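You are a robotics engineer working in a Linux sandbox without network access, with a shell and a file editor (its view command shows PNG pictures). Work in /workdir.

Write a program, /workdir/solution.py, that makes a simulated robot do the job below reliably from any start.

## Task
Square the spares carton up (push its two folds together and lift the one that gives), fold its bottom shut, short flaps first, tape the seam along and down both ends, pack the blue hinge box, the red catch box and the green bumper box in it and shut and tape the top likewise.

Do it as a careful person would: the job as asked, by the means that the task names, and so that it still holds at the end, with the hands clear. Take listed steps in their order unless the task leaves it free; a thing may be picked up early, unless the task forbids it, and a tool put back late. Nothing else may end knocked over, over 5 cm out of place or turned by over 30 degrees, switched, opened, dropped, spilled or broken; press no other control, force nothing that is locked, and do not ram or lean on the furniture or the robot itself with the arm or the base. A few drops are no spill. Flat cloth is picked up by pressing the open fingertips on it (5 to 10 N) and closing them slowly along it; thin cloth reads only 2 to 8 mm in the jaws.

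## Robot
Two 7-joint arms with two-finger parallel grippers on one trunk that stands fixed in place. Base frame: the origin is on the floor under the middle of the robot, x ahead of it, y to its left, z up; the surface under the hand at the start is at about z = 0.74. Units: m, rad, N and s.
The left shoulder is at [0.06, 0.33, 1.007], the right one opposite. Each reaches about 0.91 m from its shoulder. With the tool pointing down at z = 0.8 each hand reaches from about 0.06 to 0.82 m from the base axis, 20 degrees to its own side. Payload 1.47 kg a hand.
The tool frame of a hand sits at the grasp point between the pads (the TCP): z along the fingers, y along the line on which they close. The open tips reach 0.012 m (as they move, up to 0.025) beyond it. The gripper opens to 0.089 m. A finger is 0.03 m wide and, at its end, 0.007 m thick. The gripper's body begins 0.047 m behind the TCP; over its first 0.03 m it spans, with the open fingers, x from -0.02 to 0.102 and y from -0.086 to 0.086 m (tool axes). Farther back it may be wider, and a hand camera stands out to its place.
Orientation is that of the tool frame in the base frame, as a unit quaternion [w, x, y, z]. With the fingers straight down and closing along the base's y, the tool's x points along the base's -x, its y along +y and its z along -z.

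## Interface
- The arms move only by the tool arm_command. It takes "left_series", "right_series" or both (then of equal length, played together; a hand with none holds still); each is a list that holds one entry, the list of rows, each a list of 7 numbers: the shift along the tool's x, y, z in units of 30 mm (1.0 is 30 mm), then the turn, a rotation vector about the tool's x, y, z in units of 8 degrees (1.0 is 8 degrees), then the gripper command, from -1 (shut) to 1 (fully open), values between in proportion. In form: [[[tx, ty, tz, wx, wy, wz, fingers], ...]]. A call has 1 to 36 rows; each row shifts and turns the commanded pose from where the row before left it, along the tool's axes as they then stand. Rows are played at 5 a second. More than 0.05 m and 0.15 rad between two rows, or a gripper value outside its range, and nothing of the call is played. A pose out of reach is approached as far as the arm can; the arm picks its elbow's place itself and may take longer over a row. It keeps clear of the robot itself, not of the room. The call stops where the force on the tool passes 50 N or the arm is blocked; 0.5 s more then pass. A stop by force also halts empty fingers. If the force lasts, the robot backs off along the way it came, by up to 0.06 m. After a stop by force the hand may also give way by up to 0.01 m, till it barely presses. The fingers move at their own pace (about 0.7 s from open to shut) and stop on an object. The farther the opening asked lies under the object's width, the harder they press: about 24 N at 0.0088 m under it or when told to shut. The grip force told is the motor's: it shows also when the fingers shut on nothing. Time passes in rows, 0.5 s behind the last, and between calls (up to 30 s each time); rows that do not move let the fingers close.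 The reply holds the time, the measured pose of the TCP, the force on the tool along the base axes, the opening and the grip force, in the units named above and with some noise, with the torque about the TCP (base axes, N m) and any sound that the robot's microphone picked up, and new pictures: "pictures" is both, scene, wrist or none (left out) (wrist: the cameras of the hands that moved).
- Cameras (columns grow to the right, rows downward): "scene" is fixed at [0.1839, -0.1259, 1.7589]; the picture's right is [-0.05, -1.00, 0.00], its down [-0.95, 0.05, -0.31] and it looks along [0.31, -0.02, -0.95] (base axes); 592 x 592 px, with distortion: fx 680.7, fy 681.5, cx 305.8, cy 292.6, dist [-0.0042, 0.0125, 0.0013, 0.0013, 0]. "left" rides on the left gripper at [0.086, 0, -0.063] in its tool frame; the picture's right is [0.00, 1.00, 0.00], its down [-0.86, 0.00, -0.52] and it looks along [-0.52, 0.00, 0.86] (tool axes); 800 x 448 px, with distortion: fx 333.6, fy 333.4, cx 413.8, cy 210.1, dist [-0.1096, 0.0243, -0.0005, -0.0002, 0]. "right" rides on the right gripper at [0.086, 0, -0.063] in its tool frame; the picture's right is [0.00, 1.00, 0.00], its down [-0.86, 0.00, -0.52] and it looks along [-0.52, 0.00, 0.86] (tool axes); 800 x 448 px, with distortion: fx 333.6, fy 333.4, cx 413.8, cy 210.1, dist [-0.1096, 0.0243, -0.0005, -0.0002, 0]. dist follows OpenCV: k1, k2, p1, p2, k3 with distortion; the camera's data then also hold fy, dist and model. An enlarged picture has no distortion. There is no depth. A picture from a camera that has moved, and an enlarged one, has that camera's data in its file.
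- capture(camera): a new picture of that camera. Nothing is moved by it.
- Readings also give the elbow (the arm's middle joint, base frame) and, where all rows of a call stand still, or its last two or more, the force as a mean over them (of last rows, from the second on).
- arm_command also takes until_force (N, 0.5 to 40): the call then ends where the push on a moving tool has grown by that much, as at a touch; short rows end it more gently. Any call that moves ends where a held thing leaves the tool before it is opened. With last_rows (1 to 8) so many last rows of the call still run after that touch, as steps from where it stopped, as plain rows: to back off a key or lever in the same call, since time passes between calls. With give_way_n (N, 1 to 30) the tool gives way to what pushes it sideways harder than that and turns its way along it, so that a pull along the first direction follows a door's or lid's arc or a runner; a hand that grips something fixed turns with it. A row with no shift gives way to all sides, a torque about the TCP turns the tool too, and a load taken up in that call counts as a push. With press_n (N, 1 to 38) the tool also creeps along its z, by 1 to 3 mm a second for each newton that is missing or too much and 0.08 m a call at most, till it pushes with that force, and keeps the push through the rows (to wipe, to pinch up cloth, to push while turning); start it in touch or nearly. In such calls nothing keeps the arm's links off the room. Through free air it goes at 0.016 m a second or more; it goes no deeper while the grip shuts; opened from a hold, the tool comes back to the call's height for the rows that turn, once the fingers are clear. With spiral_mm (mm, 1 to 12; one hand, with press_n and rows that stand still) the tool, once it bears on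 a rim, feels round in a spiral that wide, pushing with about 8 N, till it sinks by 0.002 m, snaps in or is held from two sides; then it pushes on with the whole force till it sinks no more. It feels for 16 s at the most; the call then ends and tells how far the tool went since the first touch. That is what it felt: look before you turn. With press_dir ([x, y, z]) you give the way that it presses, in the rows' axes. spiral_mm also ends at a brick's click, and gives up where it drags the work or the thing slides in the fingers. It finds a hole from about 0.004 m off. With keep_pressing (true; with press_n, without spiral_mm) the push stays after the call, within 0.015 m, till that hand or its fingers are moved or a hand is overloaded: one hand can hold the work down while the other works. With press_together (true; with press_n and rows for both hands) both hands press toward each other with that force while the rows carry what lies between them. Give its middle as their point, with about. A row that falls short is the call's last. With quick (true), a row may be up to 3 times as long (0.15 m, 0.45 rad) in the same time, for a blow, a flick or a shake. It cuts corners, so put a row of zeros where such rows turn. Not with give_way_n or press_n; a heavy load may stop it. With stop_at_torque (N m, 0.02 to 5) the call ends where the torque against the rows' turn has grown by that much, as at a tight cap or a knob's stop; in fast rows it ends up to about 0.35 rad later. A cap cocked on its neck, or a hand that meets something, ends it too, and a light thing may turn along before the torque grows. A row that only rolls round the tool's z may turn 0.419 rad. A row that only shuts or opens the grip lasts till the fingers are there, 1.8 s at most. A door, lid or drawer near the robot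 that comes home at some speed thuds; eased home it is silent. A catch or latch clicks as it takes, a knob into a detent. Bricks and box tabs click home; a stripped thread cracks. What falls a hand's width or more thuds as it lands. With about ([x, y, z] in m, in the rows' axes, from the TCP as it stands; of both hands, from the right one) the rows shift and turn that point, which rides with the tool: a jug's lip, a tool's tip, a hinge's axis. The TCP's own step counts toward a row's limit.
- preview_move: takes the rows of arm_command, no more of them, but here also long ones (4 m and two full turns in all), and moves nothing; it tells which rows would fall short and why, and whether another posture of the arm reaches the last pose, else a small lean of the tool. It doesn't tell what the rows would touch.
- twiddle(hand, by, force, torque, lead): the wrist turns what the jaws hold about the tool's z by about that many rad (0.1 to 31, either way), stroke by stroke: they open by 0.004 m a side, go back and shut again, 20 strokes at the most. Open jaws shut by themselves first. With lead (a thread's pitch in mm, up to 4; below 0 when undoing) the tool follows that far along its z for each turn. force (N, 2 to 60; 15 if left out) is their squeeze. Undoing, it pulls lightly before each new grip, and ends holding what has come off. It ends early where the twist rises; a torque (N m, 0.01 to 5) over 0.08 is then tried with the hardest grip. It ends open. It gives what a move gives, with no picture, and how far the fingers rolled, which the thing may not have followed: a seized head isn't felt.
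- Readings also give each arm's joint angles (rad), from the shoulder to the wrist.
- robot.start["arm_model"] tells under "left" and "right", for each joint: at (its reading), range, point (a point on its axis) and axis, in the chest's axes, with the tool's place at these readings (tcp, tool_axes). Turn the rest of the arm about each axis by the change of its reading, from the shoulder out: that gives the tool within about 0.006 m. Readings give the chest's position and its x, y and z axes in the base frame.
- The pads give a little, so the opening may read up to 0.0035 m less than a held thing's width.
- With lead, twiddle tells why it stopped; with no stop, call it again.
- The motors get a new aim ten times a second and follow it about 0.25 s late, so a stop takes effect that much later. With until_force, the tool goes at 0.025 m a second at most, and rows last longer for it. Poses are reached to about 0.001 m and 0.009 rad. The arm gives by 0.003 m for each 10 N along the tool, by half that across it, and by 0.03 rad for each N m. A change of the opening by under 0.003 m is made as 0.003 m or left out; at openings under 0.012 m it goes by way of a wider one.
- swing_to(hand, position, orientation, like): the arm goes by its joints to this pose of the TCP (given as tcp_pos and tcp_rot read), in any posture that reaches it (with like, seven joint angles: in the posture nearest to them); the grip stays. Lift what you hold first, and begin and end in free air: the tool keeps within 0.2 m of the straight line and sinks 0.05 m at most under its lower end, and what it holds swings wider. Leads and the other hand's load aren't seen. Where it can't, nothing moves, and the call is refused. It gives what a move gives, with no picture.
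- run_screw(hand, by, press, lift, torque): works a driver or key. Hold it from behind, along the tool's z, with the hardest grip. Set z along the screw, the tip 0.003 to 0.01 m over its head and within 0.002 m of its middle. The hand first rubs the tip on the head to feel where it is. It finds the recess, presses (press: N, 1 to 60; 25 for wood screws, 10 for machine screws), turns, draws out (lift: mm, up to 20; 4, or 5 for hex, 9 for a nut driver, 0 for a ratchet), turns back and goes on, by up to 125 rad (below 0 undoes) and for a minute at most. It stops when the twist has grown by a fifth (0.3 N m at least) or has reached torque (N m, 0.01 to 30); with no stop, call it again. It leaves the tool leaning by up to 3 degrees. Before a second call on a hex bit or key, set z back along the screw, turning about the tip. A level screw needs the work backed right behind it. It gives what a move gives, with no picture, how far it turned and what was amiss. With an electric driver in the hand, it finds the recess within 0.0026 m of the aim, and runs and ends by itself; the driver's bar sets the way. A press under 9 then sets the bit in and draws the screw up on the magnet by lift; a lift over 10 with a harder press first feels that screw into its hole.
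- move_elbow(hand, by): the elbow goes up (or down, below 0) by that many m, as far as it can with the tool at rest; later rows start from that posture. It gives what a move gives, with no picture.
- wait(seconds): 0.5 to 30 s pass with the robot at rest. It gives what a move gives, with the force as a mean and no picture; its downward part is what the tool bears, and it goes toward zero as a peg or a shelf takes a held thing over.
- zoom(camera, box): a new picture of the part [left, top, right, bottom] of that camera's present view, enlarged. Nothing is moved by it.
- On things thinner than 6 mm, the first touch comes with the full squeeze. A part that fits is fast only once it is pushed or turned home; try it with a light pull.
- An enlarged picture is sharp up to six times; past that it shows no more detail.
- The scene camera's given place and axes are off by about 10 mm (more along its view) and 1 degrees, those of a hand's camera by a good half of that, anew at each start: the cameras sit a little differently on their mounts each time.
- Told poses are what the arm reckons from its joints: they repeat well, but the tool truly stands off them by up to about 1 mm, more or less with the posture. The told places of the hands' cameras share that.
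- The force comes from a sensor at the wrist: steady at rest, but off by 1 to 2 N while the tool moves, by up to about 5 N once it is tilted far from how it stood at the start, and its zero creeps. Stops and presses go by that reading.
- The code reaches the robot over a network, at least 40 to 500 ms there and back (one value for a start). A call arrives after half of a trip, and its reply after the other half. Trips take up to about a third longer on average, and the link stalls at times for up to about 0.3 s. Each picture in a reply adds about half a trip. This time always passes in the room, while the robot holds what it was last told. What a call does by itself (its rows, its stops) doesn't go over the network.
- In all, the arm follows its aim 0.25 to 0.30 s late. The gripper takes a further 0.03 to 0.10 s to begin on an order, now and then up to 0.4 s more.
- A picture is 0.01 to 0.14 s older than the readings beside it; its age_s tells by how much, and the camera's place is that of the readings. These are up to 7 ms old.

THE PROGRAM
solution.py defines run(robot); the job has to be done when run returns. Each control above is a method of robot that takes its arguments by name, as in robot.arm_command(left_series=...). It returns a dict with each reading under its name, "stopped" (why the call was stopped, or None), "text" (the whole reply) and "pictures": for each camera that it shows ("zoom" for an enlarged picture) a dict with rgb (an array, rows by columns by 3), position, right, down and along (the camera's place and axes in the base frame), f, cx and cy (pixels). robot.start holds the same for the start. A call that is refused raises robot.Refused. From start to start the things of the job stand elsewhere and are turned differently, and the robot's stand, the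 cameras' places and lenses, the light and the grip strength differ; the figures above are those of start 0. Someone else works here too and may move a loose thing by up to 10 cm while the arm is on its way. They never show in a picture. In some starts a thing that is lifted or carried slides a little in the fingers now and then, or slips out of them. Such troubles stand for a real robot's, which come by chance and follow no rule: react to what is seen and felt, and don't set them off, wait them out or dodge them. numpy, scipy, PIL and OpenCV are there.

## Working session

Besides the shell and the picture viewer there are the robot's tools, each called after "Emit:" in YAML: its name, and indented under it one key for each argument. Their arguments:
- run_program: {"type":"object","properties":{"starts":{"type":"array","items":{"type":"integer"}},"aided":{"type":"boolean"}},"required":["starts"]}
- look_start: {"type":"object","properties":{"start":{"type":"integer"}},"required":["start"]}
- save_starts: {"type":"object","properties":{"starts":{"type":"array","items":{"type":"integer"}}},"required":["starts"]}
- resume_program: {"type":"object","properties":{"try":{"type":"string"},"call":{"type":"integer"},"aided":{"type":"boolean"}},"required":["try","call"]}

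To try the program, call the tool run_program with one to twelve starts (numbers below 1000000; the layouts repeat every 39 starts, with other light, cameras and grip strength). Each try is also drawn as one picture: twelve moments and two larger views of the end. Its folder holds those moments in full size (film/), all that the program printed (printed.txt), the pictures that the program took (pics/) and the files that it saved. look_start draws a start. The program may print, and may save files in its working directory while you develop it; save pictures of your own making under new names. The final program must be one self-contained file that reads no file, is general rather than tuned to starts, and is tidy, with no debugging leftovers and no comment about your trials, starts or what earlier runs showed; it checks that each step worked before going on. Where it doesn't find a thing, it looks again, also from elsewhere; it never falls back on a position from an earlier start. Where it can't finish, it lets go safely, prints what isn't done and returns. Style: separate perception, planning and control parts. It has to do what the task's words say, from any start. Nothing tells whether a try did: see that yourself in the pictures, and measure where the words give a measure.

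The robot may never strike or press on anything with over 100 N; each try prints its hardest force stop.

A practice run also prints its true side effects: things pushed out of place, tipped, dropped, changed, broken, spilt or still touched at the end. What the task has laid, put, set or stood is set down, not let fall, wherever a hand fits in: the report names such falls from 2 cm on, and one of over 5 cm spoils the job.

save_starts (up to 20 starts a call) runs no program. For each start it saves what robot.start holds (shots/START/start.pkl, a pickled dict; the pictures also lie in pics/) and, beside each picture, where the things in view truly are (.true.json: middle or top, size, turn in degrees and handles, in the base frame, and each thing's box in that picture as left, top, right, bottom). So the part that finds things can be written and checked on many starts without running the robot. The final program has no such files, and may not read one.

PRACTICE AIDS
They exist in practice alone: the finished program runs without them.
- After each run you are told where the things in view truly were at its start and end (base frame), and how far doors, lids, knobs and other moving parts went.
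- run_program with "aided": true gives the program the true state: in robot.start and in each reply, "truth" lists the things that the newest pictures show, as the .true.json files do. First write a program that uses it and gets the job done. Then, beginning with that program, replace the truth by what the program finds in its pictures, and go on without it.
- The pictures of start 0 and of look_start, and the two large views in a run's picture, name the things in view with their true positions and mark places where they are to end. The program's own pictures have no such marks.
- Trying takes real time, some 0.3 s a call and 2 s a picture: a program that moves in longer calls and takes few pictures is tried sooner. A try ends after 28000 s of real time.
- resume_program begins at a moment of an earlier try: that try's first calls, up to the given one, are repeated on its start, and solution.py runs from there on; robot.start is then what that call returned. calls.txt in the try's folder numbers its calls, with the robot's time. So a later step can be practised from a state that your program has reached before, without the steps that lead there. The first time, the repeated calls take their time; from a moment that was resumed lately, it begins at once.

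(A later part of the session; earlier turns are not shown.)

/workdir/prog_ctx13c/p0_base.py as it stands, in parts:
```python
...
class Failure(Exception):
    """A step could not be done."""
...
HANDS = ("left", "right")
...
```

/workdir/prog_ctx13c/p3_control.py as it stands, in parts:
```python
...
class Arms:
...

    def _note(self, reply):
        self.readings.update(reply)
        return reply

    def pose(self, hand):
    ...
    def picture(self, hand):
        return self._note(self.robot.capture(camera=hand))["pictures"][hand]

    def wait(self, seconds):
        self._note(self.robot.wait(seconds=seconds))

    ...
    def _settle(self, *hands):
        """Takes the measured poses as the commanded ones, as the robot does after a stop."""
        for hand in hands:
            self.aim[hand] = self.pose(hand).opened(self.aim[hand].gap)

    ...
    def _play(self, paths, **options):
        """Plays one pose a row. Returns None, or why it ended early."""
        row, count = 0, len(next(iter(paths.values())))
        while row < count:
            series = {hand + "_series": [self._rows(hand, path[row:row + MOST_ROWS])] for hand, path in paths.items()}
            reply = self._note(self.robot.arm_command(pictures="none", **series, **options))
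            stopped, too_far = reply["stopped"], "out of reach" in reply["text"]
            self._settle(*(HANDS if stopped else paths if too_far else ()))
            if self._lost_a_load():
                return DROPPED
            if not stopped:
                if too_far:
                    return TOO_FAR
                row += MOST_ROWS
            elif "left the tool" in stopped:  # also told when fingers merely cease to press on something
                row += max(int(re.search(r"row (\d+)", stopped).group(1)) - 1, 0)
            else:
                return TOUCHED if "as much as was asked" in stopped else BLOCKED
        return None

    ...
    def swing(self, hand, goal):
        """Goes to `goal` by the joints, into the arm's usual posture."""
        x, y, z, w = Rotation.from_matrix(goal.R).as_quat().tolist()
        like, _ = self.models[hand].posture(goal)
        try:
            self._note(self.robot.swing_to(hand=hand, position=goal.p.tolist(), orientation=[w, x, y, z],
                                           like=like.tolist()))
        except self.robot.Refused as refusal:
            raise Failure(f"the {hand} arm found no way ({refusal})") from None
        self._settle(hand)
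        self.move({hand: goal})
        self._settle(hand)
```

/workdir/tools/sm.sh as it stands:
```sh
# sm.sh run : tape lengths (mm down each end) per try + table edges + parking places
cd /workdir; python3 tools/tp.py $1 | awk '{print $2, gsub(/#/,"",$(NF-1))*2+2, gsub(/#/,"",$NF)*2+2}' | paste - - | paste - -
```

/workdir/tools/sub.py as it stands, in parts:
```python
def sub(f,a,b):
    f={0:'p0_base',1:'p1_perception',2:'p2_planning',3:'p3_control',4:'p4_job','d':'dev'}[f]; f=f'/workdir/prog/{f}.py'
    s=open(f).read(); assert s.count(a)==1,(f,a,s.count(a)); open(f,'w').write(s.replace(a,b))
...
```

Emit:
run_program:
  starts: [211,212,213,214,216,217,218,219]
  aided: true

```text
start 211: the program ran to its end; ended at 995 s after 414 calls; force stops 0; side effects: none; picture: runs/100_start211/film.png
truly, at the start (base frame, m): spares carton middle [0.592, -0.169, 0.742], turned -142.0 degrees; blue hinge box middle [0.597, 0.082, 0.758], turned -69.0 degrees; spares carton inside top [0.564, -0.134, 0.813], turned -142.0 degrees; red catch box middle [0.681, 0.328, 0.759], turned -179.0 degrees; green bumper box middle [0.766, 0.166, 0.754], turned 120.0 degrees; spares carton back wall middle [0.481, -0.255, 0.751], turned to 178.0 degrees (shut 90.0, open 0.0); spares carton right wall middle [0.457, -0.273, 0.744], turned to 2.0 degrees (shut 90.0, open 0.0); spares carton back bottom flap middle [0.428, -0.186, 0.751], turned to 0.0 degrees (shut 90.0, open 0.0); spares carton right bottom flap middle [0.407, -0.208, 0.744], turned to -0.0 degrees (shut 90.0, open 0.0); spares carton back top flap middle [0.534, -0.323, 0.751], turned to 0.0 degrees (shut 90.0, open 0.0); spares carton right top flap middle [0.508, -0.338,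 0.744], turned to -0.0 degrees (shut 90.0, open 0.0); spares carton front bottom flap middle [0.539, -0.101, 0.742], turned to 0.0 degrees (shut 90.0, open 0.0); spares carton left wall middle [0.616, -0.15, 0.748], turned to 2.0 degrees (shut 90.0, open 0.0); spares carton front top flap middle [0.645, -0.237, 0.742], turned to 0.0 degrees (shut 90.0, open 0.0); spares carton left bottom flap middle [0.565, -0.085, 0.748], turned to 0.0 degrees (shut 90.0, open 0.0); spares carton left top flap middle [0.666, -0.216, 0.748], turned to 0.0 degrees (shut 90.0, open 0.0)
truly, at the end (base frame, m): spares carton middle [0.512, -0.238, 0.792], turned -128.0 degrees; spares carton right top flap middle [0.413, -0.247, 0.839], turned to 90.0 degrees (shut 90.0, open 0.0); spares carton right wall middle [0.392, -0.276, 0.792], turned to 89.0 degrees (shut 90.0, open 0.0); spares carton front top flap middle [0.483, -0.217, 0.843], turned to 90.2 degrees (shut 90.0, open 0.0); spares carton back top flap middle [0.425, -0.174, 0.843], turned to 90.3 degrees (shut 90.0, open 0.0); spares carton left top flap middle [0.495, -0.143, 0.839], turned to 90.0 degrees (shut 90.0, open 0.0); spares carton back wall middle [0.397, -0.152, 0.792], turned to 91.0 degrees (shut 90.0, open 0.0); spares carton left wall middle [0.516, -0.115, 0.792], turned to 89.0 degrees (shut 90.0, open 0.0); red tape gun middle [0.699, -0.512, 0.769], turned 23.0 degrees
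truly, parts that move: spares carton back wall turns from 90 (shut) to 0 (open) degrees: 178 at the start, 45 to 178 on the way, 91 at the end; spares carton right wall turns from 90 (shut) to 0 (open) degrees: 2 at the start, 2 to 135 on the way, 89 at the end; spares carton back bottom flap turns from 90 (shut) to 0 (open) degrees: 0 at the start, 0 to 90.3 on the way, 90 at the end; spares carton right bottom flap turns from 90 (shut) to 0 (open) degrees: -0 at the start, -0 to 148.7 on the way, 89.7 at the end; spares carton back top flap turns from 90 (shut) to 0 (open) degrees: 0 at the start, -88.8 to 90.3 on the way, 90.3 at the end; spares carton right top flap turns from 90 (shut) to 0 (open) degrees: -0 at the start, -0.1 to 138.6 on the way, 90 at the end; spares carton front bottom flap turns from 90 (shut) to 0 (open) degrees: 0 at the start, -0.1 to 90.3 on the way, 90 at the end; spares carton left wall turns from 90 (shut) to 0 (open) degrees: 2 at the start, 2 to 135 on the way, 89 at the end
finished @414

start 212: the program ran to its end; ended at 1016 s after 441 calls; force stops 0; side effects: none; picture: runs/100_start212/film.png
truly, at the start (base frame, m): blue hinge box middle [0.616, 0.102, 0.758], turned -114.0 degrees; spares carton inside top [0.655, -0.148, 0.813], turned 161.0 degrees; red catch box middle [0.765, 0.074, 0.759], turned 128.0 degrees; green bumper box middle [0.83, -0.125, 0.754], turned 106.0 degrees; spares carton back top flap middle [0.48, -0.225, 0.751], turned to 0.0 degrees (shut 90.0, open 0.0); spares carton right top flap middle [0.453, -0.212, 0.744], turned to -0.0 degrees (shut 90.0, open 0.0); spares carton back wall middle [0.508, -0.144, 0.751], turned to 178.0 degrees (shut 90.0, open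 0.0); spares carton right wall middle [0.479, -0.134, 0.744], turned to 2.0 degrees (shut 90.0, open 0.0); spares carton right bottom flap middle [0.507, -0.056, 0.744], turned to -0.0 degrees (shut 90.0, open 0.0); spares carton back bottom flap middle [0.536, -0.062, 0.751], turned to 0.0 degrees (shut 90.0, open 0.0); spares carton front top flap middle [0.612, -0.271, 0.742], turned to 0.0 degrees (shut 90.0, open 0.0); spares carton left top flap middle [0.642, -0.278, 0.748], turned to 0.0 degrees (shut 90.0, open 0.0); spares carton left wall middle [0.669, -0.2, 0.748], turned to 2.0 degrees (shut 90.0, open 0.0); spares carton front bottom flap middle [0.669, -0.108, 0.742], turned to 0.0 degrees (shut 90.0, open 0.0); spares carton left bottom flap middle [0.696, -0.122, 0.748], turned to 0.0 degrees (shut 90.0, open 0.0)
truly, at the end (base frame, m): spares carton middle [0.512, -0.238, 0.792], turned -128.0 degrees; spares carton right top flap middle [0.413, -0.246, 0.839], turned to 90.0 degrees (shut 90.0, open 0.0); spares carton right wall middle [0.392, -0.275, 0.792], turned to 89.0 degrees (shut 90.0, open 0.0); spares carton front top flap middle [0.484, -0.216, 0.843], turned to 90.2 degrees (shut 90.0, open 0.0); spares carton back top flap middle [0.425, -0.173, 0.843], turned to 90.3 degrees (shut 90.0, open 0.0); spares carton left top flap middle [0.496, -0.143, 0.839], turned to 90.0 degrees (shut 90.0, open 0.0); spares carton back wall middle [0.397, -0.151, 0.792], turned to 91.0 degrees (shut 90.0, open 0.0); spares carton left wall middle [0.517, -0.114, 0.792], turned to 89.0 degrees (shut 90.0, open 0.0)
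truly, parts that move: spares carton back top flap turns from 90 (shut) to 0 (open) degrees: 0 at the start, -88.5 to 90.3 on the way, 90.3 at the end; spares carton right top flap turns from 90 (shut) to 0 (open) degrees: -0 at the start, -0.1 to 138.5 on the way, 90 at the end; spares carton back wall turns from 90 (shut) to 0 (open) degrees: 178 at the start, 45 to 178 on the way, 91 at the end; spares carton right wall turns from 90 (shut) to 0 (open) degrees: 2 at the start, 2 to 135 on the way, 89 at the end; spares carton right bottom flap turns from 90 (shut) to 0 (open) degrees: -0 at the start, -0.1 to 146.4 on the way, 89.7 at the end; spares carton back bottom flap turns from 90 (shut) to 0 (open) degrees: 0 at the start, 0 to 90.3 on the way, 90 at the end; spares carton front top flap turns from 90 (shut) to 0 (open) degrees: 0 at the start, -88.8 to 90.3 on the way, 90.2 at the end; spares carton left top flap turns from 90 (shut) to 0 (open) degrees: 0 at the start, 0 to 140.9 on the way, 90 at the end
finished @441

start 213: the program ran to its end; ended at 1379 s after 588 calls; force stops 0; side effects: none; picture: runs/100_start213/film.png
truly, at the start (base frame, m): spares carton middle [0.535, -0.109, 0.742], turned -101.0 degrees; blue hinge box middle [0.554, 0.149, 0.758], turned 10.0 degrees; spares carton inside top [0.491, -0.1, 0.813], turned -101.0 degrees; red catch box middle [0.413, 0.049, 0.759], turned 179.0 degrees; green bumper box middle [0.678, 0.093, 0.754], turned 163.0 degrees; spares carton back bottom flap middle [0.423, -0.23, 0.751], turned to 0.0 degrees (shut 90.0, open 0.0); spares carton back wall middle [0.508, -0.246, 0.751], turned to 178.0 degrees (shut 90.0, open 0.0); spares carton front bottom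 flap middle [0.45, -0.092, 0.742], turned to 0.0 degrees (shut 90.0, open 0.0); spares carton left bottom flap middle [0.46, -0.064, 0.748], turned to 0.0 degrees (shut 90.0, open 0.0); spares carton back top flap middle [0.593, -0.263, 0.751], turned to 0.0 degrees (shut 90.0, open 0.0); spares carton left wall middle [0.541, -0.079, 0.748], turned to 2.0 degrees (shut 90.0, open 0.0); spares carton front top flap middle [0.62, -0.126, 0.742], turned to 0.0 degrees (shut 90.0, open 0.0); spares carton left top flap middle [0.622, -0.095, 0.748], turned to 0.0 degrees (shut 90.0, open 0.0); red tape gun middle [0.565, -0.451, 0.769], turned 22.0 degrees
truly, at the end (base frame, m): spares carton middle [0.511, -0.24, 0.792], turned -128.0 degrees; red catch box middle [0.406, -0.256, 0.766], turned 143.0 degrees; spares carton right top flap middle [0.413, -0.249, 0.839], turned to 89.8 degrees (shut 90.0, open 0.0); spares carton right wall middle [0.391, -0.277, 0.792], turned to 89.0 degrees (shut 90.0, open 0.0); spares carton front top flap middle [0.483, -0.218, 0.843], turned to 90.1 degrees (shut 90.0, open 0.0); spares carton back top flap middle [0.424, -0.175, 0.843], turned to 90.2 degrees (shut 90.0, open 0.0); spares carton right bottom flap middle [0.413, -0.249, 0.745], turned to 89.7 degrees (shut 90.0, open 0.0); red tape gun middle [0.588, -0.479, 0.769], turned 28.0 degrees; spares carton left top flap middle [0.494, -0.144, 0.839], turned to 89.8 degrees (shut 90.0, open 0.0); spares carton back wall middle [0.396, -0.154, 0.792], turned to 91.0 degrees (shut 90.0, open 0.0); spares carton front bottom flap middle [0.483, -0.218, 0.742], turned to 90.0 degrees (shut 90.0, open 0.0); spares carton back bottom flap middle [0.424, -0.175, 0.742],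 turned to 90.0 degrees (shut 90.0, open 0.0); spares carton left wall middle [0.515, -0.116, 0.792], turned to 89.0 degrees (shut 90.0, open 0.0); spares carton left bottom flap middle [0.494, -0.144, 0.745], turned to 89.7 degrees (shut 90.0, open 0.0)
truly, parts that move: spares carton back bottom flap turns from 90 (shut) to 0 (open) degrees: 0 at the start, 0 to 90.4 on the way, 90 at the end; spares carton back wall turns from 90 (shut) to 0 (open) degrees: 178 at the start, 45 to 178 on the way, 91 at the end; spares carton front bottom flap turns from 90 (shut) to 0 (open) degrees: 0 at the start, 0 to 90.3 on the way, 90 at the end; spares carton left bottom flap turns from 90 (shut) to 0 (open) degrees: 0 at the start, 0 to 160.1 on the way, 89.7 at the end; spares carton back top flap turns from 90 (shut) to 0 (open) degrees: 0 at the start, -88.6 to 90.2 on the way, 90.2 at the end; spares carton left wall turns from 90 (shut) to 0 (open) degrees: 2 at the start, 2 to 135 on the way, 89 at the end; spares carton front top flap turns from 90 (shut) to 0 (open) degrees: 0 at the start, -87.8 to 90.3 on the way, 90.1 at the end; spares carton left top flap turns from 90 (shut) to 0 (open) degrees: 0 at the start, 0 to 140.8 on the way, 89.8 at the end
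retry @26 a hand lost what it held | square_carton>park_boxes><genexpr>>park_box>put_box>go_over>go_over>travel
retry @177 a hand lost what it held | seal>tape>travel
finished @588

start 214: the program ran to its end; ended at 1263 s after 541 calls; force stops 0; side effects: none; picture: runs/100_start214/film.png
truly, at the start (base frame, m): spares carton middle [0.545, -0.115, 0.742], turned -34.0 degrees; blue hinge box middle [0.546, 0.154, 0.758], turned -118.0 degrees; spares carton inside top [0.52, -0.151, 0.813], turned -34.0 degrees; red catch box middle [0.798, -0.006, 0.759], turned -126.0 degrees; green bumper box middle [0.606, 0.307, 0.754], turned -145.0 degrees; spares carton left bottom flap middle [0.473, -0.166, 0.748], turned to 0.0 degrees (shut 90.0, open 0.0); spares carton front bottom flap middle [0.496, -0.186, 0.742], turned to 0.0 degrees (shut 90.0, open 0.0); spares carton left wall middle [0.52, -0.098, 0.748], turned to 2.0 degrees (shut 90.0, open 0.0); spares carton left top flap middle [0.566, -0.029, 0.748], turned to 0.0 degrees (shut 90.0, open 0.0); spares carton back bottom flap middle [0.612, -0.265, 0.751], turned to 0.0 degrees (shut 90.0, open 0.0); spares carton front top flap middle [0.593, -0.043, 0.742], turned to 0.0 degrees (shut 90.0, open 0.0); spares carton back wall middle [0.66, -0.193, 0.751], turned to 178.0 degrees (shut 90.0, open 0.0); spares carton back top flap middle [0.709, -0.122, 0.751], turned to 0.0 degrees (shut 90.0, open 0.0)
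truly, at the end (base frame, m): spares carton middle [0.513, -0.236, 0.792], turned -128.0 degrees; blue hinge box middle [0.498, -0.134, 0.765], turned 141.0 degrees; spares carton right top flap middle [0.415, -0.245, 0.839], turned to 90.0 degrees (shut 90.0, open 0.0); spares carton right wall middle [0.393, -0.273, 0.792], turned to 89.0 degrees (shut 90.0, open 0.0); spares carton front top flap middle [0.485, -0.214, 0.843], turned to 90.3 degrees (shut 90.0, open 0.0); spares carton back top flap middle [0.427, -0.172, 0.843], turned to 90.3 degrees (shut 90.0, open 0.0); spares carton right bottom flap middle [0.415, -0.245, 0.745], turned to 89.7 degrees (shut 90.0, open 0.0); spares carton left top flap middle [0.497, -0.141, 0.839], turned to 90.0 degrees (shut 90.0, open 0.0); spares carton back wall middle [0.398, -0.15, 0.792], turned to 91.0 degrees (shut 90.0, open 0.0); spares carton front bottom flap middle [0.485, -0.214, 0.742], turned to 90.0 degrees (shut 90.0, open 0.0); spares carton back bottom flap middle [0.427, -0.172, 0.742], turned to 90.0 degrees (shut 90.0, open 0.0); red tape gun middle [0.624, -0.55, 0.769], turned -6.0 degrees; spares carton left wall middle [0.518, -0.112, 0.792], turned to 89.0 degrees (shut 90.0, open 0.0); spares carton left bottom flap middle [0.497, -0.141, 0.745], turned to 89.7 degrees (shut 90.0, open 0.0)
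truly, parts that move: spares carton left bottom flap turns from 90 (shut) to 0 (open) degrees: 0 at the start, 0 to 146.7 on the way, 89.7 at the end; spares carton front bottom flap turns from 90 (shut) to 0 (open) degrees: 0 at the start, 0 to 90.4 on the way, 90 at the end; spares carton left wall turns from 90 (shut) to 0 (open) degrees: 2 at the start, 2 to 135 on the way, 89 at the end; spares carton left top flap turns from 90 (shut) to 0 (open) degrees: 0 at the start, 0 to 140.9 on the way, 90 at the end; spares carton back bottom flap turns from 90 (shut) to 0 (open) degrees: 0 at the start, 0 to 90.4 on the way, 90 at the end; spares carton front top flap turns from 90 (shut) to 0 (open) degrees: 0 at the start, -87.7 to 90.3 on the way, 90.3 at the end; spares carton back wall turns from 90 (shut) to 0 (open) degrees: 178 at the start, 45 to 178 on the way, 91 at the end; spares carton back top flap turns from 90 (shut) to 0 (open) degrees: 0 at the start, -89.3 to 90.3 on the way, 90.3 at the end
retry @176 a hand lost what it held | seal>tape>travel
finished @541

start 216: the program ran to its end; ended at 1291 s after 535 calls; force stops 0; side effects: none; picture: runs/100_start216/film.png
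truly, at the start (base frame, m): spares carton middle [0.595, -0.147, 0.742], turned -69.0 degrees; blue hinge box middle [0.425, 0.081, 0.758], turned 115.0 degrees; spares carton inside top [0.553, -0.163, 0.813], turned -69.0 degrees; red catch box middle [0.554, 0.148, 0.759], turned -173.0 degrees; green bumper box middle [0.741, 0.08, 0.754], turned -73.0 degrees; spares carton back bottom flap middle [0.563, -0.308, 0.751], turned to 0.0 degrees (shut 90.0, open 0.0); spares carton back wall middle [0.644, -0.278, 0.751], turned to 178.0 degrees (shut 90.0, open 0.0); spares carton front bottom flap middle [0.514, -0.177, 0.742], turned to 0.0 degrees (shut 90.0, open 0.0); spares carton back top flap middle [0.725, -0.248, 0.751], turned to 0.0 degrees (shut 90.0, open 0.0); spares carton left bottom flap middle [0.507, -0.148, 0.748], turned to 0.0 degrees (shut 90.0, open 0.0); spares carton left wall middle [0.584, -0.119, 0.748], turned to 2.0 degrees (shut 90.0, open 0.0); red tape gun middle [0.756, -0.492, 0.769], turned 12.0 degrees; spares carton front top flap middle [0.676, -0.117, 0.742], turned to 0.0 degrees (shut 90.0, open 0.0); spares carton left top flap middle [0.662, -0.09, 0.748], turned to 0.0 degrees (shut 90.0, open 0.0); leaflet middle [0.909, -0.165, 0.873], turned -90.0 degrees
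truly, at the end (base frame, m): spares carton middle [0.514, -0.234, 0.792], turned -128.0 degrees; spares carton inside top [0.458, -0.19, 0.748], turned -128.0 degrees; green bumper box middle [0.455, -0.192, 0.758], turned -40.0 degrees; spares carton right top flap middle [0.416, -0.242, 0.839], turned to 90.0 degrees (shut 90.0, open 0.0); spares carton right wall middle [0.394, -0.27, 0.792], turned to 89.0 degrees (shut 90.0, open 0.0); spares carton front top flap middle [0.486, -0.212, 0.843], turned to 90.2 degrees (shut 90.0, open 0.0); spares carton back top flap middle [0.428, -0.169, 0.843], turned to 90.3 degrees (shut 90.0, open 0.0); spares carton right bottom flap middle [0.416, -0.242, 0.745], turned to 89.7 degrees (shut 90.0, open 0.0); spares carton left top flap middle [0.499, -0.139, 0.839], turned to 90.0 degrees (shut 90.0, open 0.0); spares carton back wall middle [0.4, -0.147, 0.792], turned to 91.0 degrees (shut 90.0, open 0.0); spares carton front bottom flap middle [0.486, -0.212, 0.742], turned to 90.0 degrees (shut 90.0, open 0.0); spares carton back bottom flap middle [0.428, -0.169, 0.742], turned to 90.0 degrees (shut 90.0, open 0.0); spares carton left wall middle [0.52, -0.111, 0.792], turned to 89.0 degrees (shut 90.0, open 0.0); spares carton left bottom flap middle [0.499, -0.139, 0.745], turned to 89.7 degrees (shut 90.0, open 0.0)
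truly, parts that move: spares carton back bottom flap turns from 90 (shut) to 0 (open) degrees: 0 at the start, 0 to 90.4 on the way, 90 at the end; spares carton back wall turns from 90 (shut) to 0 (open) degrees: 178 at the start, 45.4 to 178 on the way, 91 at the end; spares carton front bottom flap turns from 90 (shut) to 0 (open) degrees: 0 at the start, 0 to 90.3 on the way, 90 at the end; spares carton back top flap turns from 90 (shut) to 0 (open) degrees: 0 at the start, -88.8 to 90.3 on the way, 90.3 at the end; spares carton left bottom flap turns from 90 (shut) to 0 (open) degrees: 0 at the start, 0 to 143.4 on the way, 89.7 at the end; spares carton left wall turns from 90 (shut) to 0 (open) degrees: 2 at the start, 2 to 134.7 on the way, 89 at the end; spares carton front top flap turns from 90 (shut) to 0 (open) degrees: 0 at the start, -87.9 to 90.3 on the way, 90.2 at the end; spares carton left top flap turns from 90 (shut) to 0 (open) degrees: 0 at the start, 0 to 140.9 on the way, 90 at the end
retry @309 a hand lost what it held | pack>pack_box>go_over>go_over>travel
retry @347 a hand lost what it held | pack>pack_box>go_over>go_over>travel
finished @535

start 217: the program ran to its end; ended at 1017 s after 424 calls; force stops 0; side effects: none; picture: runs/100_start217/film.png
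truly, at the start (base frame, m): spares carton middle [0.477, -0.115, 0.742], turned -121.0 degrees; blue hinge box middle [0.608, 0.081, 0.758], turned 80.0 degrees; spares carton inside top [0.439, -0.092, 0.813], turned -121.0 degrees; red catch box middle [0.454, 0.212, 0.759], turned 40.0 degrees; green bumper box middle [0.754, 0.151, 0.754], turned 47.0 degrees; spares carton back top flap middle [0.478, -0.28, 0.751], turned to 0.0 degrees (shut 90.0, open 0.0); spares carton front top flap middle [0.55, -0.16, 0.742], turned to 0.0 degrees (shut 90.0, open 0.0); spares carton left top flap middle [0.563, -0.132, 0.748], turned to 0.0 degrees (shut 90.0, open 0.0); spares carton back wall middle [0.404, -0.235, 0.751], turned to 178.0 degrees (shut 90.0, open 0.0); spares carton left wall middle [0.492, -0.09, 0.748], turned to 2.0 degrees (shut 90.0, open 0.0); spares carton back bottom flap middle [0.33, -0.19, 0.751], turned to 0.0 degrees (shut 90.0, open 0.0); spares carton front bottom flap middle [0.403, -0.071, 0.742], turned to 0.0 degrees (shut 90.0, open 0.0); spares carton left bottom flap middle [0.422, -0.047, 0.748], turned to 0.0 degrees (shut 90.0, open 0.0); leaflet middle [0.854, -0.229, 0.873], turned -95.0 degrees; red tape gun middle [0.633, -0.545, 0.769], turned 1.0 degrees
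truly, at the end (base frame, m): spares carton middle [0.515, -0.237, 0.792], turned -128.0 degrees; spares carton right top flap middle [0.416, -0.246, 0.839], turned to 89.8 degrees (shut 90.0, open 0.0); spares carton right wall middle [0.395, -0.274, 0.792], turned to 89.0 degrees (shut 90.0, open 0.0); spares carton front top flap middle [0.487, -0.215, 0.843], turned to 90.1 degrees (shut 90.0, open 0.0); spares carton back top flap middle [0.428, -0.172, 0.843], turned to 90.2 degrees (shut 90.0, open 0.0); spares carton left top flap middle [0.498, -0.142, 0.839], turned to 89.8 degrees (shut 90.0, open 0.0); spares carton back wall middle [0.4, -0.15, 0.792], turned to 91.0 degrees (shut 90.0, open 0.0); red tape gun middle [0.637, -0.548, 0.769], turned -1.0 degrees; spares carton left wall middle [0.52, -0.113, 0.792], turned to 89.0 degrees (shut 90.0, open 0.0)
truly, parts that move: spares carton back top flap turns from 90 (shut) to 0 (open) degrees: 0 at the start, -88.5 to 90.2 on the way, 90.2 at the end; spares carton front top flap turns from 90 (shut) to 0 (open) degrees: 0 at the start, -87.4 to 90.3 on the way, 90.1 at the end; spares carton left top flap turns from 90 (shut) to 0 (open) degrees: 0 at the start, 0 to 140.9 on the way, 89.8 at the end; spares carton back wall turns from 90 (shut) to 0 (open) degrees: 178 at the start, 45.6 to 178 on the way, 91 at the end; spares carton left wall turns from 90 (shut) to 0 (open) degrees: 2 at the start, 2 to 134.4 on the way, 89 at the end; spares carton back bottom flap turns from 90 (shut) to 0 (open) degrees: 0 at the start, 0 to 90.4 on the way, 90 at the end; spares carton front bottom flap turns from 90 (shut) to 0 (open) degrees: 0 at the start, -0.1 to 90.3 on the way, 90 at the end; spares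 carton left bottom flap turns from 90 (shut) to 0 (open) degrees: 0 at the start, 0 to 142.4 on the way, 89.7 at the end
finished @424

start 218: the program ran to its end; ended at 1379 s after 616 calls; force stops 0; side effects: none; picture: runs/100_start218/film.png
truly, at the start (base frame, m): spares carton middle [0.665, -0.224, 0.742], turned -127.0 degrees; blue hinge box middle [0.498, -0.027, 0.758], turned 48.0 degrees; spares carton inside top [0.629, -0.198, 0.813], turned -127.0 degrees; red catch box middle [0.838, 0.095, 0.759], turned 9.0 degrees; green bumper box middle [0.664, -0.024, 0.754], turned 123.0 degrees; spares carton back bottom flap middle [0.513, -0.285, 0.751], turned to 0.0 degrees (shut 90.0, open 0.0); spares carton right bottom flap middle [0.498, -0.312, 0.744], turned to -0.0 degrees (shut 90.0, open 0.0); spares carton back wall middle [0.582, -0.337, 0.751], turned to 178.0 degrees (shut 90.0, open 0.0); spares carton back top flap middle [0.651, -0.388, 0.751], turned to 0.0 degrees (shut 90.0, open 0.0); spares carton front bottom flap middle [0.596, -0.173, 0.742], turned to 0.0 degrees (shut 90.0, open 0.0); spares carton left bottom flap middle [0.617, -0.151, 0.748], turned to 0.0 degrees (shut 90.0, open 0.0); spares carton left wall middle [0.683, -0.2, 0.748], turned to 2.0 degrees (shut 90.0, open 0.0); spares carton front top flap middle [0.735, -0.276, 0.742], turned to 0.0 degrees (shut 90.0, open 0.0); spares carton left top flap middle [0.749, -0.249, 0.748], turned to 0.0 degrees (shut 90.0, open 0.0); leaflet middle [0.912, -0.284, 0.873], turned -96.0 degrees
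truly, at the end (base frame, m): spares carton middle [0.499, -0.222, 0.792], turned -128.0 degrees; green bumper box middle [0.44, -0.179, 0.758], turned 140.0 degrees; spares carton right top flap middle [0.401, -0.23, 0.839], turned to 90.0 degrees (shut 90.0, open 0.0); spares carton right wall middle [0.379, -0.258, 0.792], turned to 88.9 degrees (shut 90.0, open 0.0); spares carton front top flap middle [0.472, -0.2, 0.843], turned to 90.3 degrees (shut 90.0, open 0.0); spares carton back top flap middle [0.413, -0.157, 0.843], turned to 90.3 degrees (shut 90.0, open 0.0); spares carton right bottom flap middle [0.401, -0.23, 0.745], turned to 89.7 degrees (shut 90.0, open 0.0); spares carton left top flap middle [0.484, -0.127, 0.839], turned to 90.0 degrees (shut 90.0, open 0.0); spares carton back wall middle [0.385, -0.134, 0.792], turned to 91.1 degrees (shut 90.0, open 0.0); spares carton front bottom flap middle [0.472, -0.2, 0.742], turned to 90.0 degrees (shut 90.0, open 0.0); spares carton left wall middle [0.506, -0.098, 0.792], turned to 88.9 degrees (shut 90.0, open 0.0); spares carton left bottom flap middle [0.484, -0.127, 0.745], turned to 89.7 degrees (shut 90.0, open 0.0)
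truly, parts that move: spares carton back bottom flap turns from 90 (shut) to 0 (open) degrees: 0 at the start, 0 to 90.4 on the way, 90 at the end; spares carton right bottom flap turns from 90 (shut) to 0 (open) degrees: -0 at the start, -0 to 149.7 on the way, 89.7 at the end; spares carton back wall turns from 90 (shut) to 0 (open) degrees: 178 at the start, 45.6 to 178 on the way, 91.1 at the end; spares carton back top flap turns from 90 (shut) to 0 (open) degrees: 0 at the start, -87.8 to 90.3 on the way, 90.3 at the end; spares carton front bottom flap turns from 90 (shut) to 0 (open) degrees: 0 at the start, -0.1 to 90.3 on the way, 90 at the end; spares carton left bottom flap turns from 90 (shut) to 0 (open) degrees: 0 at the start, 0 to 146.1 on the way, 89.7 at the end; spares carton left wall turns from 90 (shut) to 0 (open) degrees: 2 at the start, 2 to 134.4 on the way, 88.9 at the end; spares carton front top flap turns from 90 (shut) to 0 (open) degrees: 0 at the start, -87.8 to 90.4 on the way, 90.3 at the end
retry @373 a hand lost what it held | seal>pick_gun>move
retry @471 a hand lost what it held | seal>tape>travel
finished @616

start 219: the program ran to its end; ended at 921 s after 433 calls; force stops 0; side effects: none; picture: runs/100_start219/film.png
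truly, at the start (base frame, m): spares carton middle [0.523, -0.113, 0.742], turned -103.0 degrees; blue hinge box middle [0.712, 0.086, 0.758], turned 5.0 degrees; spares carton inside top [0.479, -0.104, 0.813], turned -103.0 degrees; red catch box middle [0.607, 0.206, 0.759], turned 10.0 degrees; green bumper box middle [0.571, 0.092, 0.754], turned 32.0 degrees; spares carton back bottom flap middle [0.408, -0.231, 0.751], turned to 0.0 degrees (shut 90.0, open 0.0); spares carton back wall middle [0.492, -0.25, 0.751], turned to 178.0 degrees (shut 90.0, open 0.0); spares carton back top flap middle [0.576, -0.269, 0.751], turned to 0.0 degrees (shut 90.0, open 0.0); spares carton front bottom flap middle [0.439, -0.094, 0.742], turned to 0.0 degrees (shut 90.0, open 0.0); spares carton left bottom flap middle [0.449, -0.066, 0.748], turned to 0.0 degrees (shut 90.0, open 0.0); spares carton left wall middle [0.529, -0.084, 0.748], turned to 2.0 degrees (shut 90.0, open 0.0); spares carton front top flap middle [0.607, -0.132, 0.742], turned to 0.0 degrees (shut 90.0, open 0.0); spares carton left top flap middle [0.61, -0.102, 0.748], turned to 0.0 degrees (shut 90.0, open 0.0); red tape gun middle [0.633, -0.456, 0.769], turned 35.0 degrees
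truly, at the end (base frame, m): spares carton middle [0.515, -0.233, 0.792], turned -128.0 degrees; spares carton right top flap middle [0.416, -0.242, 0.839], turned to 89.7 degrees (shut 90.0, open 0.0); spares carton right wall middle [0.395, -0.27, 0.792], turned to 89.0 degrees (shut 90.0, open 0.0); spares carton front top flap middle [0.486, -0.211, 0.843], turned to 90.0 degrees (shut 90.0, open 0.0); spares carton back top flap middle [0.428, -0.169, 0.843], turned to 90.1 degrees (shut 90.0, open 0.0); spares carton left top flap middle [0.498, -0.138, 0.839], turned to 89.7 degrees (shut 90.0, open 0.0); spares carton back wall middle [0.399, -0.147, 0.792], turned to 91.0 degrees (shut 90.0, open 0.0); red tape gun middle [0.632, -0.457, 0.769], turned 33.0 degrees; spares carton left wall middle [0.519, -0.109, 0.792], turned to 89.0 degrees (shut 90.0, open 0.0)
truly, parts that move: spares carton back bottom flap turns from 90 (shut) to 0 (open) degrees: 0 at the start, 0 to 90.4 on the way, 90 at the end; spares carton back wall turns from 90 (shut) to 0 (open) degrees: 178 at the start, 45.3 to 178 on the way, 91 at the end; spares carton back top flap turns from 90 (shut) to 0 (open) degrees: 0 at the start, -87.6 to 90.1 on the way, 90.1 at the end; spares carton front bottom flap turns from 90 (shut) to 0 (open) degrees: 0 at the start, 0 to 90.3 on the way, 90 at the end; spares carton left bottom flap turns from 90 (shut) to 0 (open) degrees: 0 at the start, 0 to 142.4 on the way, 89.7 at the end; spares carton left wall turns from 90 (shut) to 0 (open) degrees: 2 at the start, 2 to 134.7 on the way, 89 at the end; spares carton front top flap turns from 90 (shut) to 0 (open) degrees: 0 at the start, -87.8 to 90.3 on the way, 90 at the end; spares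 carton left top flap turns from 90 (shut) to 0 (open) degrees: 0 at the start, 0 to 140.9 on the way, 89.7 at the end
finished @433
```

```bash
cd /workdir; sh tools/sm.sh 100; grep -l -E "CONTACT|leant|hardest" runs/100_*/log.txt; for s in 213 214 216 218; do echo "== $s"; grep -E "RETRY|^-- (pick_gun|tape|lead_gun |pull|carry|pack_box|park_box |unpack)|find_gun_hold|lost|slip|thud" runs/100_start$s/log.txt | cut -c1-125 | head -40; done
```

```text
bottom 64 60	upright 98 98	bottom 64 62	upright 98 98
bottom 62 62	upright 98 98	bottom 64 62	upright 98 98
bottom 64 62	upright 98 98	bottom 64 62	upright 98 98
bottom 64 62	upright 98 98	bottom 64 62	upright 98 98
== 213
-- park_box red @15
[26] 75s x10 |l F(0.0,-0.1,0.5) e(98,21,0) r(0.3,0.5,-20.9) !! heard: thud stopped in row 6 (left hand): the held thing left 
!!!! RETRY Failure('a hand lost what it held') square_carton>park_boxes><genexpr>>park_box>put_box>go_over>go_over>travel
-- park_box blue @34
-- park_box green @50
-- carry bottom up (0.4400,-0.1800) h-127.0 a90.0 (0,0,0,1,-0,1,-0,-0) [-1.18682389  0.38397244] @117
-- pick_gun @168
  >> find_gun_hold[1] pose (-0.0577,-0.0170,0.0044) z(0.734,-0.000,-0.679) s=0.91 ERR (-0.8,0.1,0.4) r(0.0,-0.2,-0.0) 0.2s
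-- tape @176
[177] 419s x24 |l F(-0.6,-1.0,5.3) |r F(0.3,-0.2,-0.3) e(52,86,-257) r(79.1,35.6,9.4) !! heard: thud stopped in row 5 (right 
!!!! RETRY Failure('a hand lost what it held') seal>tape>travel
-- carry bottom up (0.5000,-0.0600) h-102.0 a90.0 (52,89,52,96,-1,-0,2,1) [0.26179939 0.26179939] @194
-- lead_gun right 0.022 @213
-- lead_gun right 0.022 @232
-- lead_gun right 0.033 @247
-- lead_gun right 0.022 @265
-- carry bottom up (0.4400,-0.1800) h-127.0 a90.0 (53,90,53,97,-0,-1,2,0) [0.26179939 0.26179939] @294
-- pick_gun @326
  >> find_gun_hold[1] pose (-0.0572,-0.0170,0.0043) z(0.734,0.000,-0.680) s=0.90 ERR (-0.0,-0.0,0.6) r(-0.0,-0.3,0.0) 0.2s
-- tape @334
  >> find_gun_hold[1] pose (-0.0570,-0.0170,0.0032) z(0.737,0.000,-0.676) s=0.91 ERR (1.0,0.4,1.0) r(0.0,-0.2,0.0) 0.3s
  >> find_gun_hold[1] pose (-0.0572,-0.0170,0.0033) z(0.737,-0.000,-0.676) s=0.92 ERR (1.0,0.6,1.0) r(0.0,0.1,0.0) 0.3s
  >> find_gun_hold[1] pose (-0.0573,-0.0170,0.0029) z(0.744,-0.000,-0.669) s=0.91 ERR (1.1,0.3,0.3) r(0.0,-0.7,0.0) 0.3s
  >> find_gun_hold[1] pose (-0.0575,-0.0170,0.0026) z(0.751,0.000,-0.660) s=0.92 ERR (0.7,-0.3,0.8) r(0.0,-1.0,0.0) 0.2s
  >> find_gun_hold[1] pose (-0.0578,-0.0170,0.0031) z(0.755,-0.000,-0.655) s=0.92 ERR (1.1,0.0,0.6) r(0.0,-0.3,0.0) 0.2s
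-- carry lying (0.5000,-0.0600) h-102.0 a90.0 (1,-0,2,0,90,90,90,90) [ 0.34906585 -1.22173048] @388
-- carry upright (0.5000,-0.0600) h-102.0 a90.0 (1,-1,0,0,90,90,90,90) [ 0.78539816 -0.78539816] @401
-- carry upright (0.4400,-0.1800) h-127.0 a90.0 (2,-1,1,0,90,90,90,90) [0.26179939 0.26179939] @416
-- pack_box blue @439
-- pack_box red @456
-- pack_box green @479
-- pick_gun @526
  >> find_gun_hold[1] pose (-0.0566,-0.0170,0.0039) z(0.733,-0.000,-0.681) s=0.91 ERR (-0.3,-0.2,0.8) r(-0.0,-0.2,0.0) 0.4s
-- tape @534
  >> find_gun_hold[1] pose (-0.0577,-0.0170,0.0048) z(0.768,0.000,-0.640) s=0.92 ERR (1.4,0.3,0.9) r(0.0,-0.1,-0.0) 0.2s
  >> find_gun_hold[1] pose (-0.0578,-0.0170,0.0052) z(0.767,0.000,-0.642) s=0.94 ERR (1.3,0.1,1.6) r(0.0,0.2,0.0) 0.2s
  >> find_gun_hold[1] pose (-0.0576,-0.0170,0.0048) z(0.768,0.000,-0.640) s=0.93 ERR (0.4,1.1,0.6) r(0.0,-0.8,0.0) 0.3s
  >> find_gun_hold[1] pose (-0.0580,-0.0170,0.0047) z(0.770,0.000,-0.638) s=0.92 ERR (-0.0,-0.4,0.8) r(0.0,-0.1,0.0) 0.3s
  >> find_gun_hold[1] pose (-0.0618,-0.0170,0.0044) z(0.773,0.000,-0.635) s=0.89 ERR (0.5,-0.5,1.1) r(0.0,-0.3,0.0) 0.3s
== 214
-- park_box blue @15
-- park_box red @60
-- carry bottom up (0.4400,-0.1800) h-127.0 a90.0 (0,1,1,1,-1,-1,1,1) [-1.18682389  0.38397244] @123
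-- pick_gun @167
  >> find_gun_hold[1] pose (-0.0574,-0.0170,0.0027) z(0.738,0.000,-0.675) s=0.96 ERR (-2.5,0.8,-0.2) r(0.0,-0.6,-0.0) 0.2s
-- tape @175
[176] 425s x28 |l F(-0.8,-2.7,5.0) |r F(-0.1,0.5,-0.7) e(85,134,-247) r(85.8,24.8,-13.9) !! heard: thud stopped in row 6 (rig
!!!! RETRY Failure('a hand lost what it held') seal>tape>travel
-- carry bottom up (0.5000,-0.0600) h-102.0 a90.0 (52,81,54,87,-1,0,2,1) [0.26179939 0.26179939] @192
-- lead_gun right 0.022 @212
-- carry bottom up (0.4400,-0.1800) h-127.0 a90.0 (52,91,54,87,0,-0,1,1) [0.26179939 0.26179939] @242
-- pick_gun @275
  >> find_gun_hold[1] pose (-0.0575,-0.0170,0.0034) z(0.742,-0.000,-0.671) s=0.96 ERR (-2.8,1.1,-0.0) r(-0.0,-0.5,-0.0) 0.4s
-- tape @283
  >> find_gun_hold[1] pose (-0.0563,-0.0170,0.0023) z(0.748,0.000,-0.664) s=0.93 ERR (-1.8,-0.1,-0.8) r(0.0,-0.3,-0.0) 0.2s
  >> find_gun_hold[1] pose (-0.0576,-0.0170,0.0017) z(0.748,0.000,-0.664) s=0.94 ERR (-1.7,0.4,-1.4) r(-0.0,-0.5,0.0) 0.3s
  >> find_gun_hold[1] pose (-0.0574,-0.0170,0.0025) z(0.750,-0.000,-0.662) s=0.93 ERR (-1.9,1.0,-1.4) r(0.0,-0.1,0.0) 0.2s
  >> find_gun_hold[1] pose (-0.0577,-0.0170,0.0026) z(0.750,-0.000,-0.661) s=0.93 ERR (-1.9,0.9,-1.0) r(0.0,-0.5,-0.0) 0.3s
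  >> find_gun_hold[1] pose (-0.0580,-0.0170,0.0028) z(0.750,0.000,-0.661) s=0.93 ERR (-2.2,-0.3,-1.0) r(0.0,-0.5,-0.0) 0.2s
-- carry lying (0.5000,-0.0600) h-102.0 a90.0 (1,0,0,1,90,90,90,90) [ 0.34906585 -1.22173048] @339
-- carry upright (0.5000,-0.0600) h-102.0 a90.0 (0,1,1,1,90,90,90,90) [ 0.78539816 -0.78539816] @353
-- carry upright (0.4400,-0.1800) h-127.0 a90.0 (1,-0,1,-1,90,90,90,90) [0.26179939 0.26179939] @366
-- pack_box blue @391
-- pack_box red @408
-- pack_box green @431
-- pick_gun @475
  >> find_gun_hold[1] pose (-0.0570,-0.0170,0.0038) z(0.741,0.000,-0.672) s=0.97 ERR (-2.4,0.9,-0.0) r(-0.0,-0.5,0.0) 0.3s
-- tape @483
  >> find_gun_hold[1] pose (-0.0570,-0.0170,0.0028) z(0.750,0.000,-0.662) s=0.92 ERR (-2.3,0.6,-1.3) r(0.0,-0.2,-0.0) 0.3s
  >> find_gun_hold[1] pose (-0.0570,-0.0170,0.0029) z(0.747,0.000,-0.665) s=0.92 ERR (-2.0,0.0,-1.4) r(0.0,-0.6,0.0) 0.2s
  >> find_gun_hold[1] pose (-0.0571,-0.0170,0.0025) z(0.753,0.000,-0.658) s=0.93 ERR (-2.4,0.8,-1.9) r(0.0,-0.4,-0.0) 0.3s
  >> find_gun_hold[1] pose (-0.0575,-0.0170,0.0024) z(0.754,-0.000,-0.656) s=0.92 ERR (-2.3,1.2,-1.4) r(0.0,-0.8,-0.0) 0.3s
  >> find_gun_hold[1] pose (-0.0617,-0.0170,0.0025) z(0.761,-0.000,-0.649) s=0.91 ERR (-1.6,0.2,-1.3) r(-0.0,-0.5,-0.0) 0.3s
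== 216
-- park_box blue @15
-- park_box red @31
-- park_box green @73
-- park_box green @83
-- carry bottom up (0.4400,-0.1800) h-127.0 a90.0 (-0,0,1,1,-1,-2,0,0) [-1.18682389  0.38397244] @137
-- pick_gun @183
  >> find_gun_hold[1] pose (-0.0589,-0.0170,0.0052) z(0.733,0.000,-0.680) s=0.95 ERR (0.7,-0.5,1.4) r(-0.0,-0.2,-0.0) 0.3s
-- tape @191
  >> find_gun_hold[1] pose (-0.0602,-0.0170,0.0039) z(0.785,0.000,-0.620) s=0.92 ERR (0.1,0.1,1.7) r(0.0,-0.8,-0.0) 0.2s
  >> find_gun_hold[1] pose (-0.0604,-0.0170,0.0041) z(0.785,-0.000,-0.620) s=0.91 ERR (-0.2,0.2,1.5) r(0.0,-0.9,-0.0) 0.3s
  >> find_gun_hold[1] pose (-0.0611,-0.0170,0.0036) z(0.785,-0.000,-0.620) s=0.90 ERR (-0.3,0.7,1.3) r(0.0,-0.4,-0.0) 0.2s
  >> find_gun_hold[1] pose (-0.0604,-0.0170,0.0036) z(0.791,0.000,-0.612) s=0.92 ERR (0.6,-0.0,1.2) r(0.0,-0.2,0.0) 0.1s
  >> find_gun_hold[1] pose (-0.0612,-0.0170,0.0038) z(0.793,0.000,-0.610) s=0.90 ERR (0.1,-0.7,1.4) r(0.0,-0.4,0.0) 0.1s
-- carry lying (0.5000,-0.0600) h-102.0 a90.0 (2,0,1,0,90,90,90,90) [ 0.34906585 -1.22173048] @246
-- carry upright (0.5000,-0.0600) h-102.0 a90.0 (1,-2,1,0,90,90,90,90) [ 0.78539816 -0.78539816] @263
-- carry upright (0.4400,-0.1800) h-127.0 a90.0 (2,-0,1,-2,90,90,90,90) [0.26179939 0.26179939] @276
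-- pack_box blue @299
[309] 744s x17 |l F(0.9,1.1,-0.9) e(-66,-61,0) r(2.8,-1.4,15.5) !! heard: thud stopped in row 13 (left hand): the held thing 
!!!! RETRY Failure('a hand lost what it held') pack>pack_box>go_over>go_over>travel
-- pull_box blue @326
-- pull left pose (0.4573,-0.0063,0.8046) z(0.490,-0.416,-0.766) pose (0.4981,0.1381,0.8046) z(0.490,-0.416,-0.766) @330
-- pack_box blue @336
[347] 832s x10 |l F(0.4,0.9,-0.8) e(-83,-53,1) r(6.1,-1.0,4.9) !! heard: thud stopped in row 6 (left hand): the held thing le
!!!! RETRY Failure('a hand lost what it held') pack>pack_box>go_over>go_over>travel
-- pull_box blue @366
-- pull left pose (0.4917,0.0000,0.8049) z(-0.101,-0.490,-0.866) pose (0.5105,0.1488,0.8049) z(-0.101,-0.490,-0.866) @370
-- pack_box blue @377
-- pack_box red @395
-- pack_box green @418
-- pick_gun @469
  >> find_gun_hold[1] pose (-0.0575,-0.0170,0.0046) z(0.737,0.000,-0.676) s=0.95 ERR (0.4,0.2,0.8) r(-0.0,-0.4,0.0) 0.3s
-- tape @477
  >> find_gun_hold[1] pose (-0.0583,-0.0170,0.0046) z(0.773,-0.000,-0.635) s=0.91 ERR (0.8,0.5,1.4) r(0.0,-0.8,0.0) 0.3s
  >> find_gun_hold[1] pose (-0.0589,-0.0170,0.0042) z(0.771,-0.000,-0.637) s=0.91 ERR (-0.3,0.3,1.3) r(0.0,-0.3,0.0) 0.3s
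  >> find_gun_hold[1] pose (-0.0592,-0.0170,0.0040) z(0.774,-0.000,-0.633) s=0.91 ERR (0.1,0.3,1.4) r(0.0,-0.7,0.0) 0.3s
  >> find_gun_hold[1] pose (-0.0589,-0.0170,0.0038) z(0.778,-0.000,-0.628) s=0.90 ERR (0.4,0.4,1.6) r(0.0,-0.8,0.0) 0.3s
  >> find_gun_hold[1] pose (-0.0596,-0.0170,0.0041) z(0.778,-0.000,-0.629) s=0.92 ERR (0.8,0.3,1.4) r(0.0,-0.3,0.0) 0.3s
== 218
-- park_box blue @15
-- park_box green @31
-- park_box red @61
-- carry bottom up (0.4400,-0.1800) h-127.0 a90.0 (-0,0,1,1,-1,-2,1,0) [-1.18682389  0.38397244] @118
-- pick_gun @160
  >> find_gun_hold[1] pose (-0.0584,-0.0170,0.0044) z(0.735,-0.000,-0.679) s=0.95 ERR (0.1,1.1,1.2) r(0.0,-0.2,0.0) 0.2s
-- tape @168
  >> find_gun_hold[1] pose (-0.0588,-0.0170,0.0044) z(0.741,-0.000,-0.671) s=0.90 ERR (0.7,-0.1,1.2) r(-0.0,-0.5,0.0) 0.3s
  >> find_gun_hold[1] pose (-0.0588,-0.0170,0.0048) z(0.738,0.000,-0.675) s=0.90 ERR (0.0,0.2,1.5) r(-0.0,0.3,0.0) 0.3s
  >> find_gun_hold[1] pose (-0.0591,-0.0170,0.0047) z(0.743,0.000,-0.670) s=0.91 ERR (-0.1,0.5,1.3) r(0.0,-0.9,0.0) 0.3s
  >> find_gun_hold[1] pose (-0.0591,-0.0170,0.0043) z(0.746,0.000,-0.666) s=0.92 ERR (-0.2,0.4,1.4) r(-0.0,-0.4,0.0) 0.1s
  >> find_gun_hold[1] pose (-0.0595,-0.0170,0.0048) z(0.749,0.000,-0.663) s=0.91 ERR (-0.2,-0.3,1.6) r(-0.0,0.1,-0.0) 0.2s
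-- carry lying (0.5000,-0.0600) h-102.0 a90.0 (2,-0,1,0,90,90,90,90) [ 0.34906585 -1.22173048] @221
-- carry upright (0.5000,-0.0600) h-102.0 a90.0 (1,-0,1,0,90,90,90,90) [ 0.78539816 -0.78539816] @236
-- carry upright (0.4400,-0.1800) h-127.0 a90.0 (2,-0,2,-1,90,90,90,90) [0.26179939 0.26179939] @249
-- pack_box blue @274
-- pack_box red @297
-- pack_box green @320
-- pick_gun @365
  >> find_gun_hold[1] pose (-0.0574,-0.0170,0.0043) z(0.734,0.000,-0.679) s=0.96 ERR (1.0,0.6,0.8) r(-0.0,-0.4,-0.0) 0.2s
!!!! RETRY Failure('a hand lost what it held') seal>pick_gun>move
-- carry upright (0.5000,-0.0600) h-102.0 a90.0 (51,88,53,87,90,90,90,90) [0.26179939 0.26179939] @387
-- lead_gun right 0.022 @405
-- carry upright (0.4400,-0.1800) h-127.0 a90.0 (53,88,52,87,90,90,90,90) [0.26179939 0.26179939] @428
-- pick_gun @462
  >> find_gun_hold[1] pose (-0.0576,-0.0170,0.0043) z(0.736,0.000,-0.677) s=0.96 ERR (0.4,0.4,0.8) r(-0.0,-0.4,-0.0) 0.3s
-- tape @470
!!!! RETRY Failure('a hand lost what it held') seal>tape>travel
-- carry upright (0.5000,-0.0600) h-102.0 a90.0 (51,88,52,88,90,90,90,90) [0.26179939 0.26179939] @486
-- lead_gun right 0.022 @504
-- carry upright (0.4400,-0.1800) h-127.0 a90.0 (53,87,52,87,90,90,90,90) [0.26179939 0.26179939] @524
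-- pick_gun @554
  >> find_gun_hold[1] pose (-0.0577,-0.0170,0.0046) z(0.739,-0.000,-0.674) s=0.95 ERR (0.5,0.5,0.9) r(0.0,-0.4,0.0) 0.3s
-- tape @562
  >> find_gun_hold[1] pose (-0.0583,-0.0170,0.0052) z(0.741,0.000,-0.671) s=0.91 ERR (0.3,-0.2,1.6) r(0.0,-0.4,0.0) 0.3s
  >> find_gun_hold[1] pose (-0.0583,-0.0170,0.0051) z(0.741,0.000,-0.672) s=0.91 ERR (-0.3,0.0,1.7) r(0.0,-0.7,0.0) 0.2s
  >> find_gun_hold[1] pose (-0.0586,-0.0170,0.0053) z(0.743,0.000,-0.670) s=0.93 ERR (0.0,0.4,2.1) r(0.0,-0.3,0.0) 0.3s
  >> find_gun_hold[1] pose (-0.0583,-0.0170,0.0047) z(0.746,0.000,-0.665) s=0.93 ERR (0.2,0.8,1.0) r(0.0,-0.8,-0.0) 0.2s
  >> find_gun_hold[1] pose (-0.0587,-0.0170,0.0047) z(0.755,-0.000,-0.656) s=0.92 ERR (-0.0,0.3,1.1) r(-0.0,-0.0,0.0) 0.3s
```

```bash
cd /workdir && cat > /tmp/e8.py <<'EOF'
exec(open('/workdir/tools/sub.py').read())
sub(3,'''    def _note(self, reply):
        self.readings.update(reply)
        return reply
''','''    def _call(self, control, **arguments):
        try:
            reply = control(**arguments)
        except self.robot.Refused as refusal:
            self._settle(*HANDS)
            raise Failure(f"the robot refused a call ({refusal})") from None
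        self.readings.update(reply)
        return reply
''')
sub(3,'self._note(self.robot.capture(camera=hand))','self._call(self.robot.capture, camera=hand)')
sub(3,'self._note(self.robot.wait(seconds=seconds))','self._call(self.robot.wait, seconds=seconds)')
sub(3,'self._note(self.robot.arm_command(pictures="none", **series, **options))','self._call(self.robot.arm_command, pictures="none", **series, **options)')
sub(3,'''        try:
            self._note(self.robot.swing_to(hand=hand, position=goal.p.tolist(), orientation=[w, x, y, z],
                                           like=like.tolist()))
        except self.robot.Refused as refusal:
            raise Failure(f"the {hand} arm found no way ({refusal})") from None
''','''        self._call(self.robot.swing_to, hand=hand, position=goal.p.tolist(), orientation=[w, x, y, z],
                   like=like.tolist())
''')
EOF
python3 /tmp/e8.py; grep -n "_note" prog/*.py tools/*.py exp/*.py | head; grep -n "suppress(Failure)" -B3 -A2 prog/p3_control.py
```

```text
exp/j1.py:8:            r=arms.robot.move_elbow(hand='right',by=by); arms._note(r)
194-            if why:
195-                self.swing(hand, goal)
196-            elif hand not in self.loads and is_contorted(self.joints(hand), planned[hand]):
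197:                with suppress(Failure):
198-                    self.swing(hand, goal)
199-            self._settle(hand)
```

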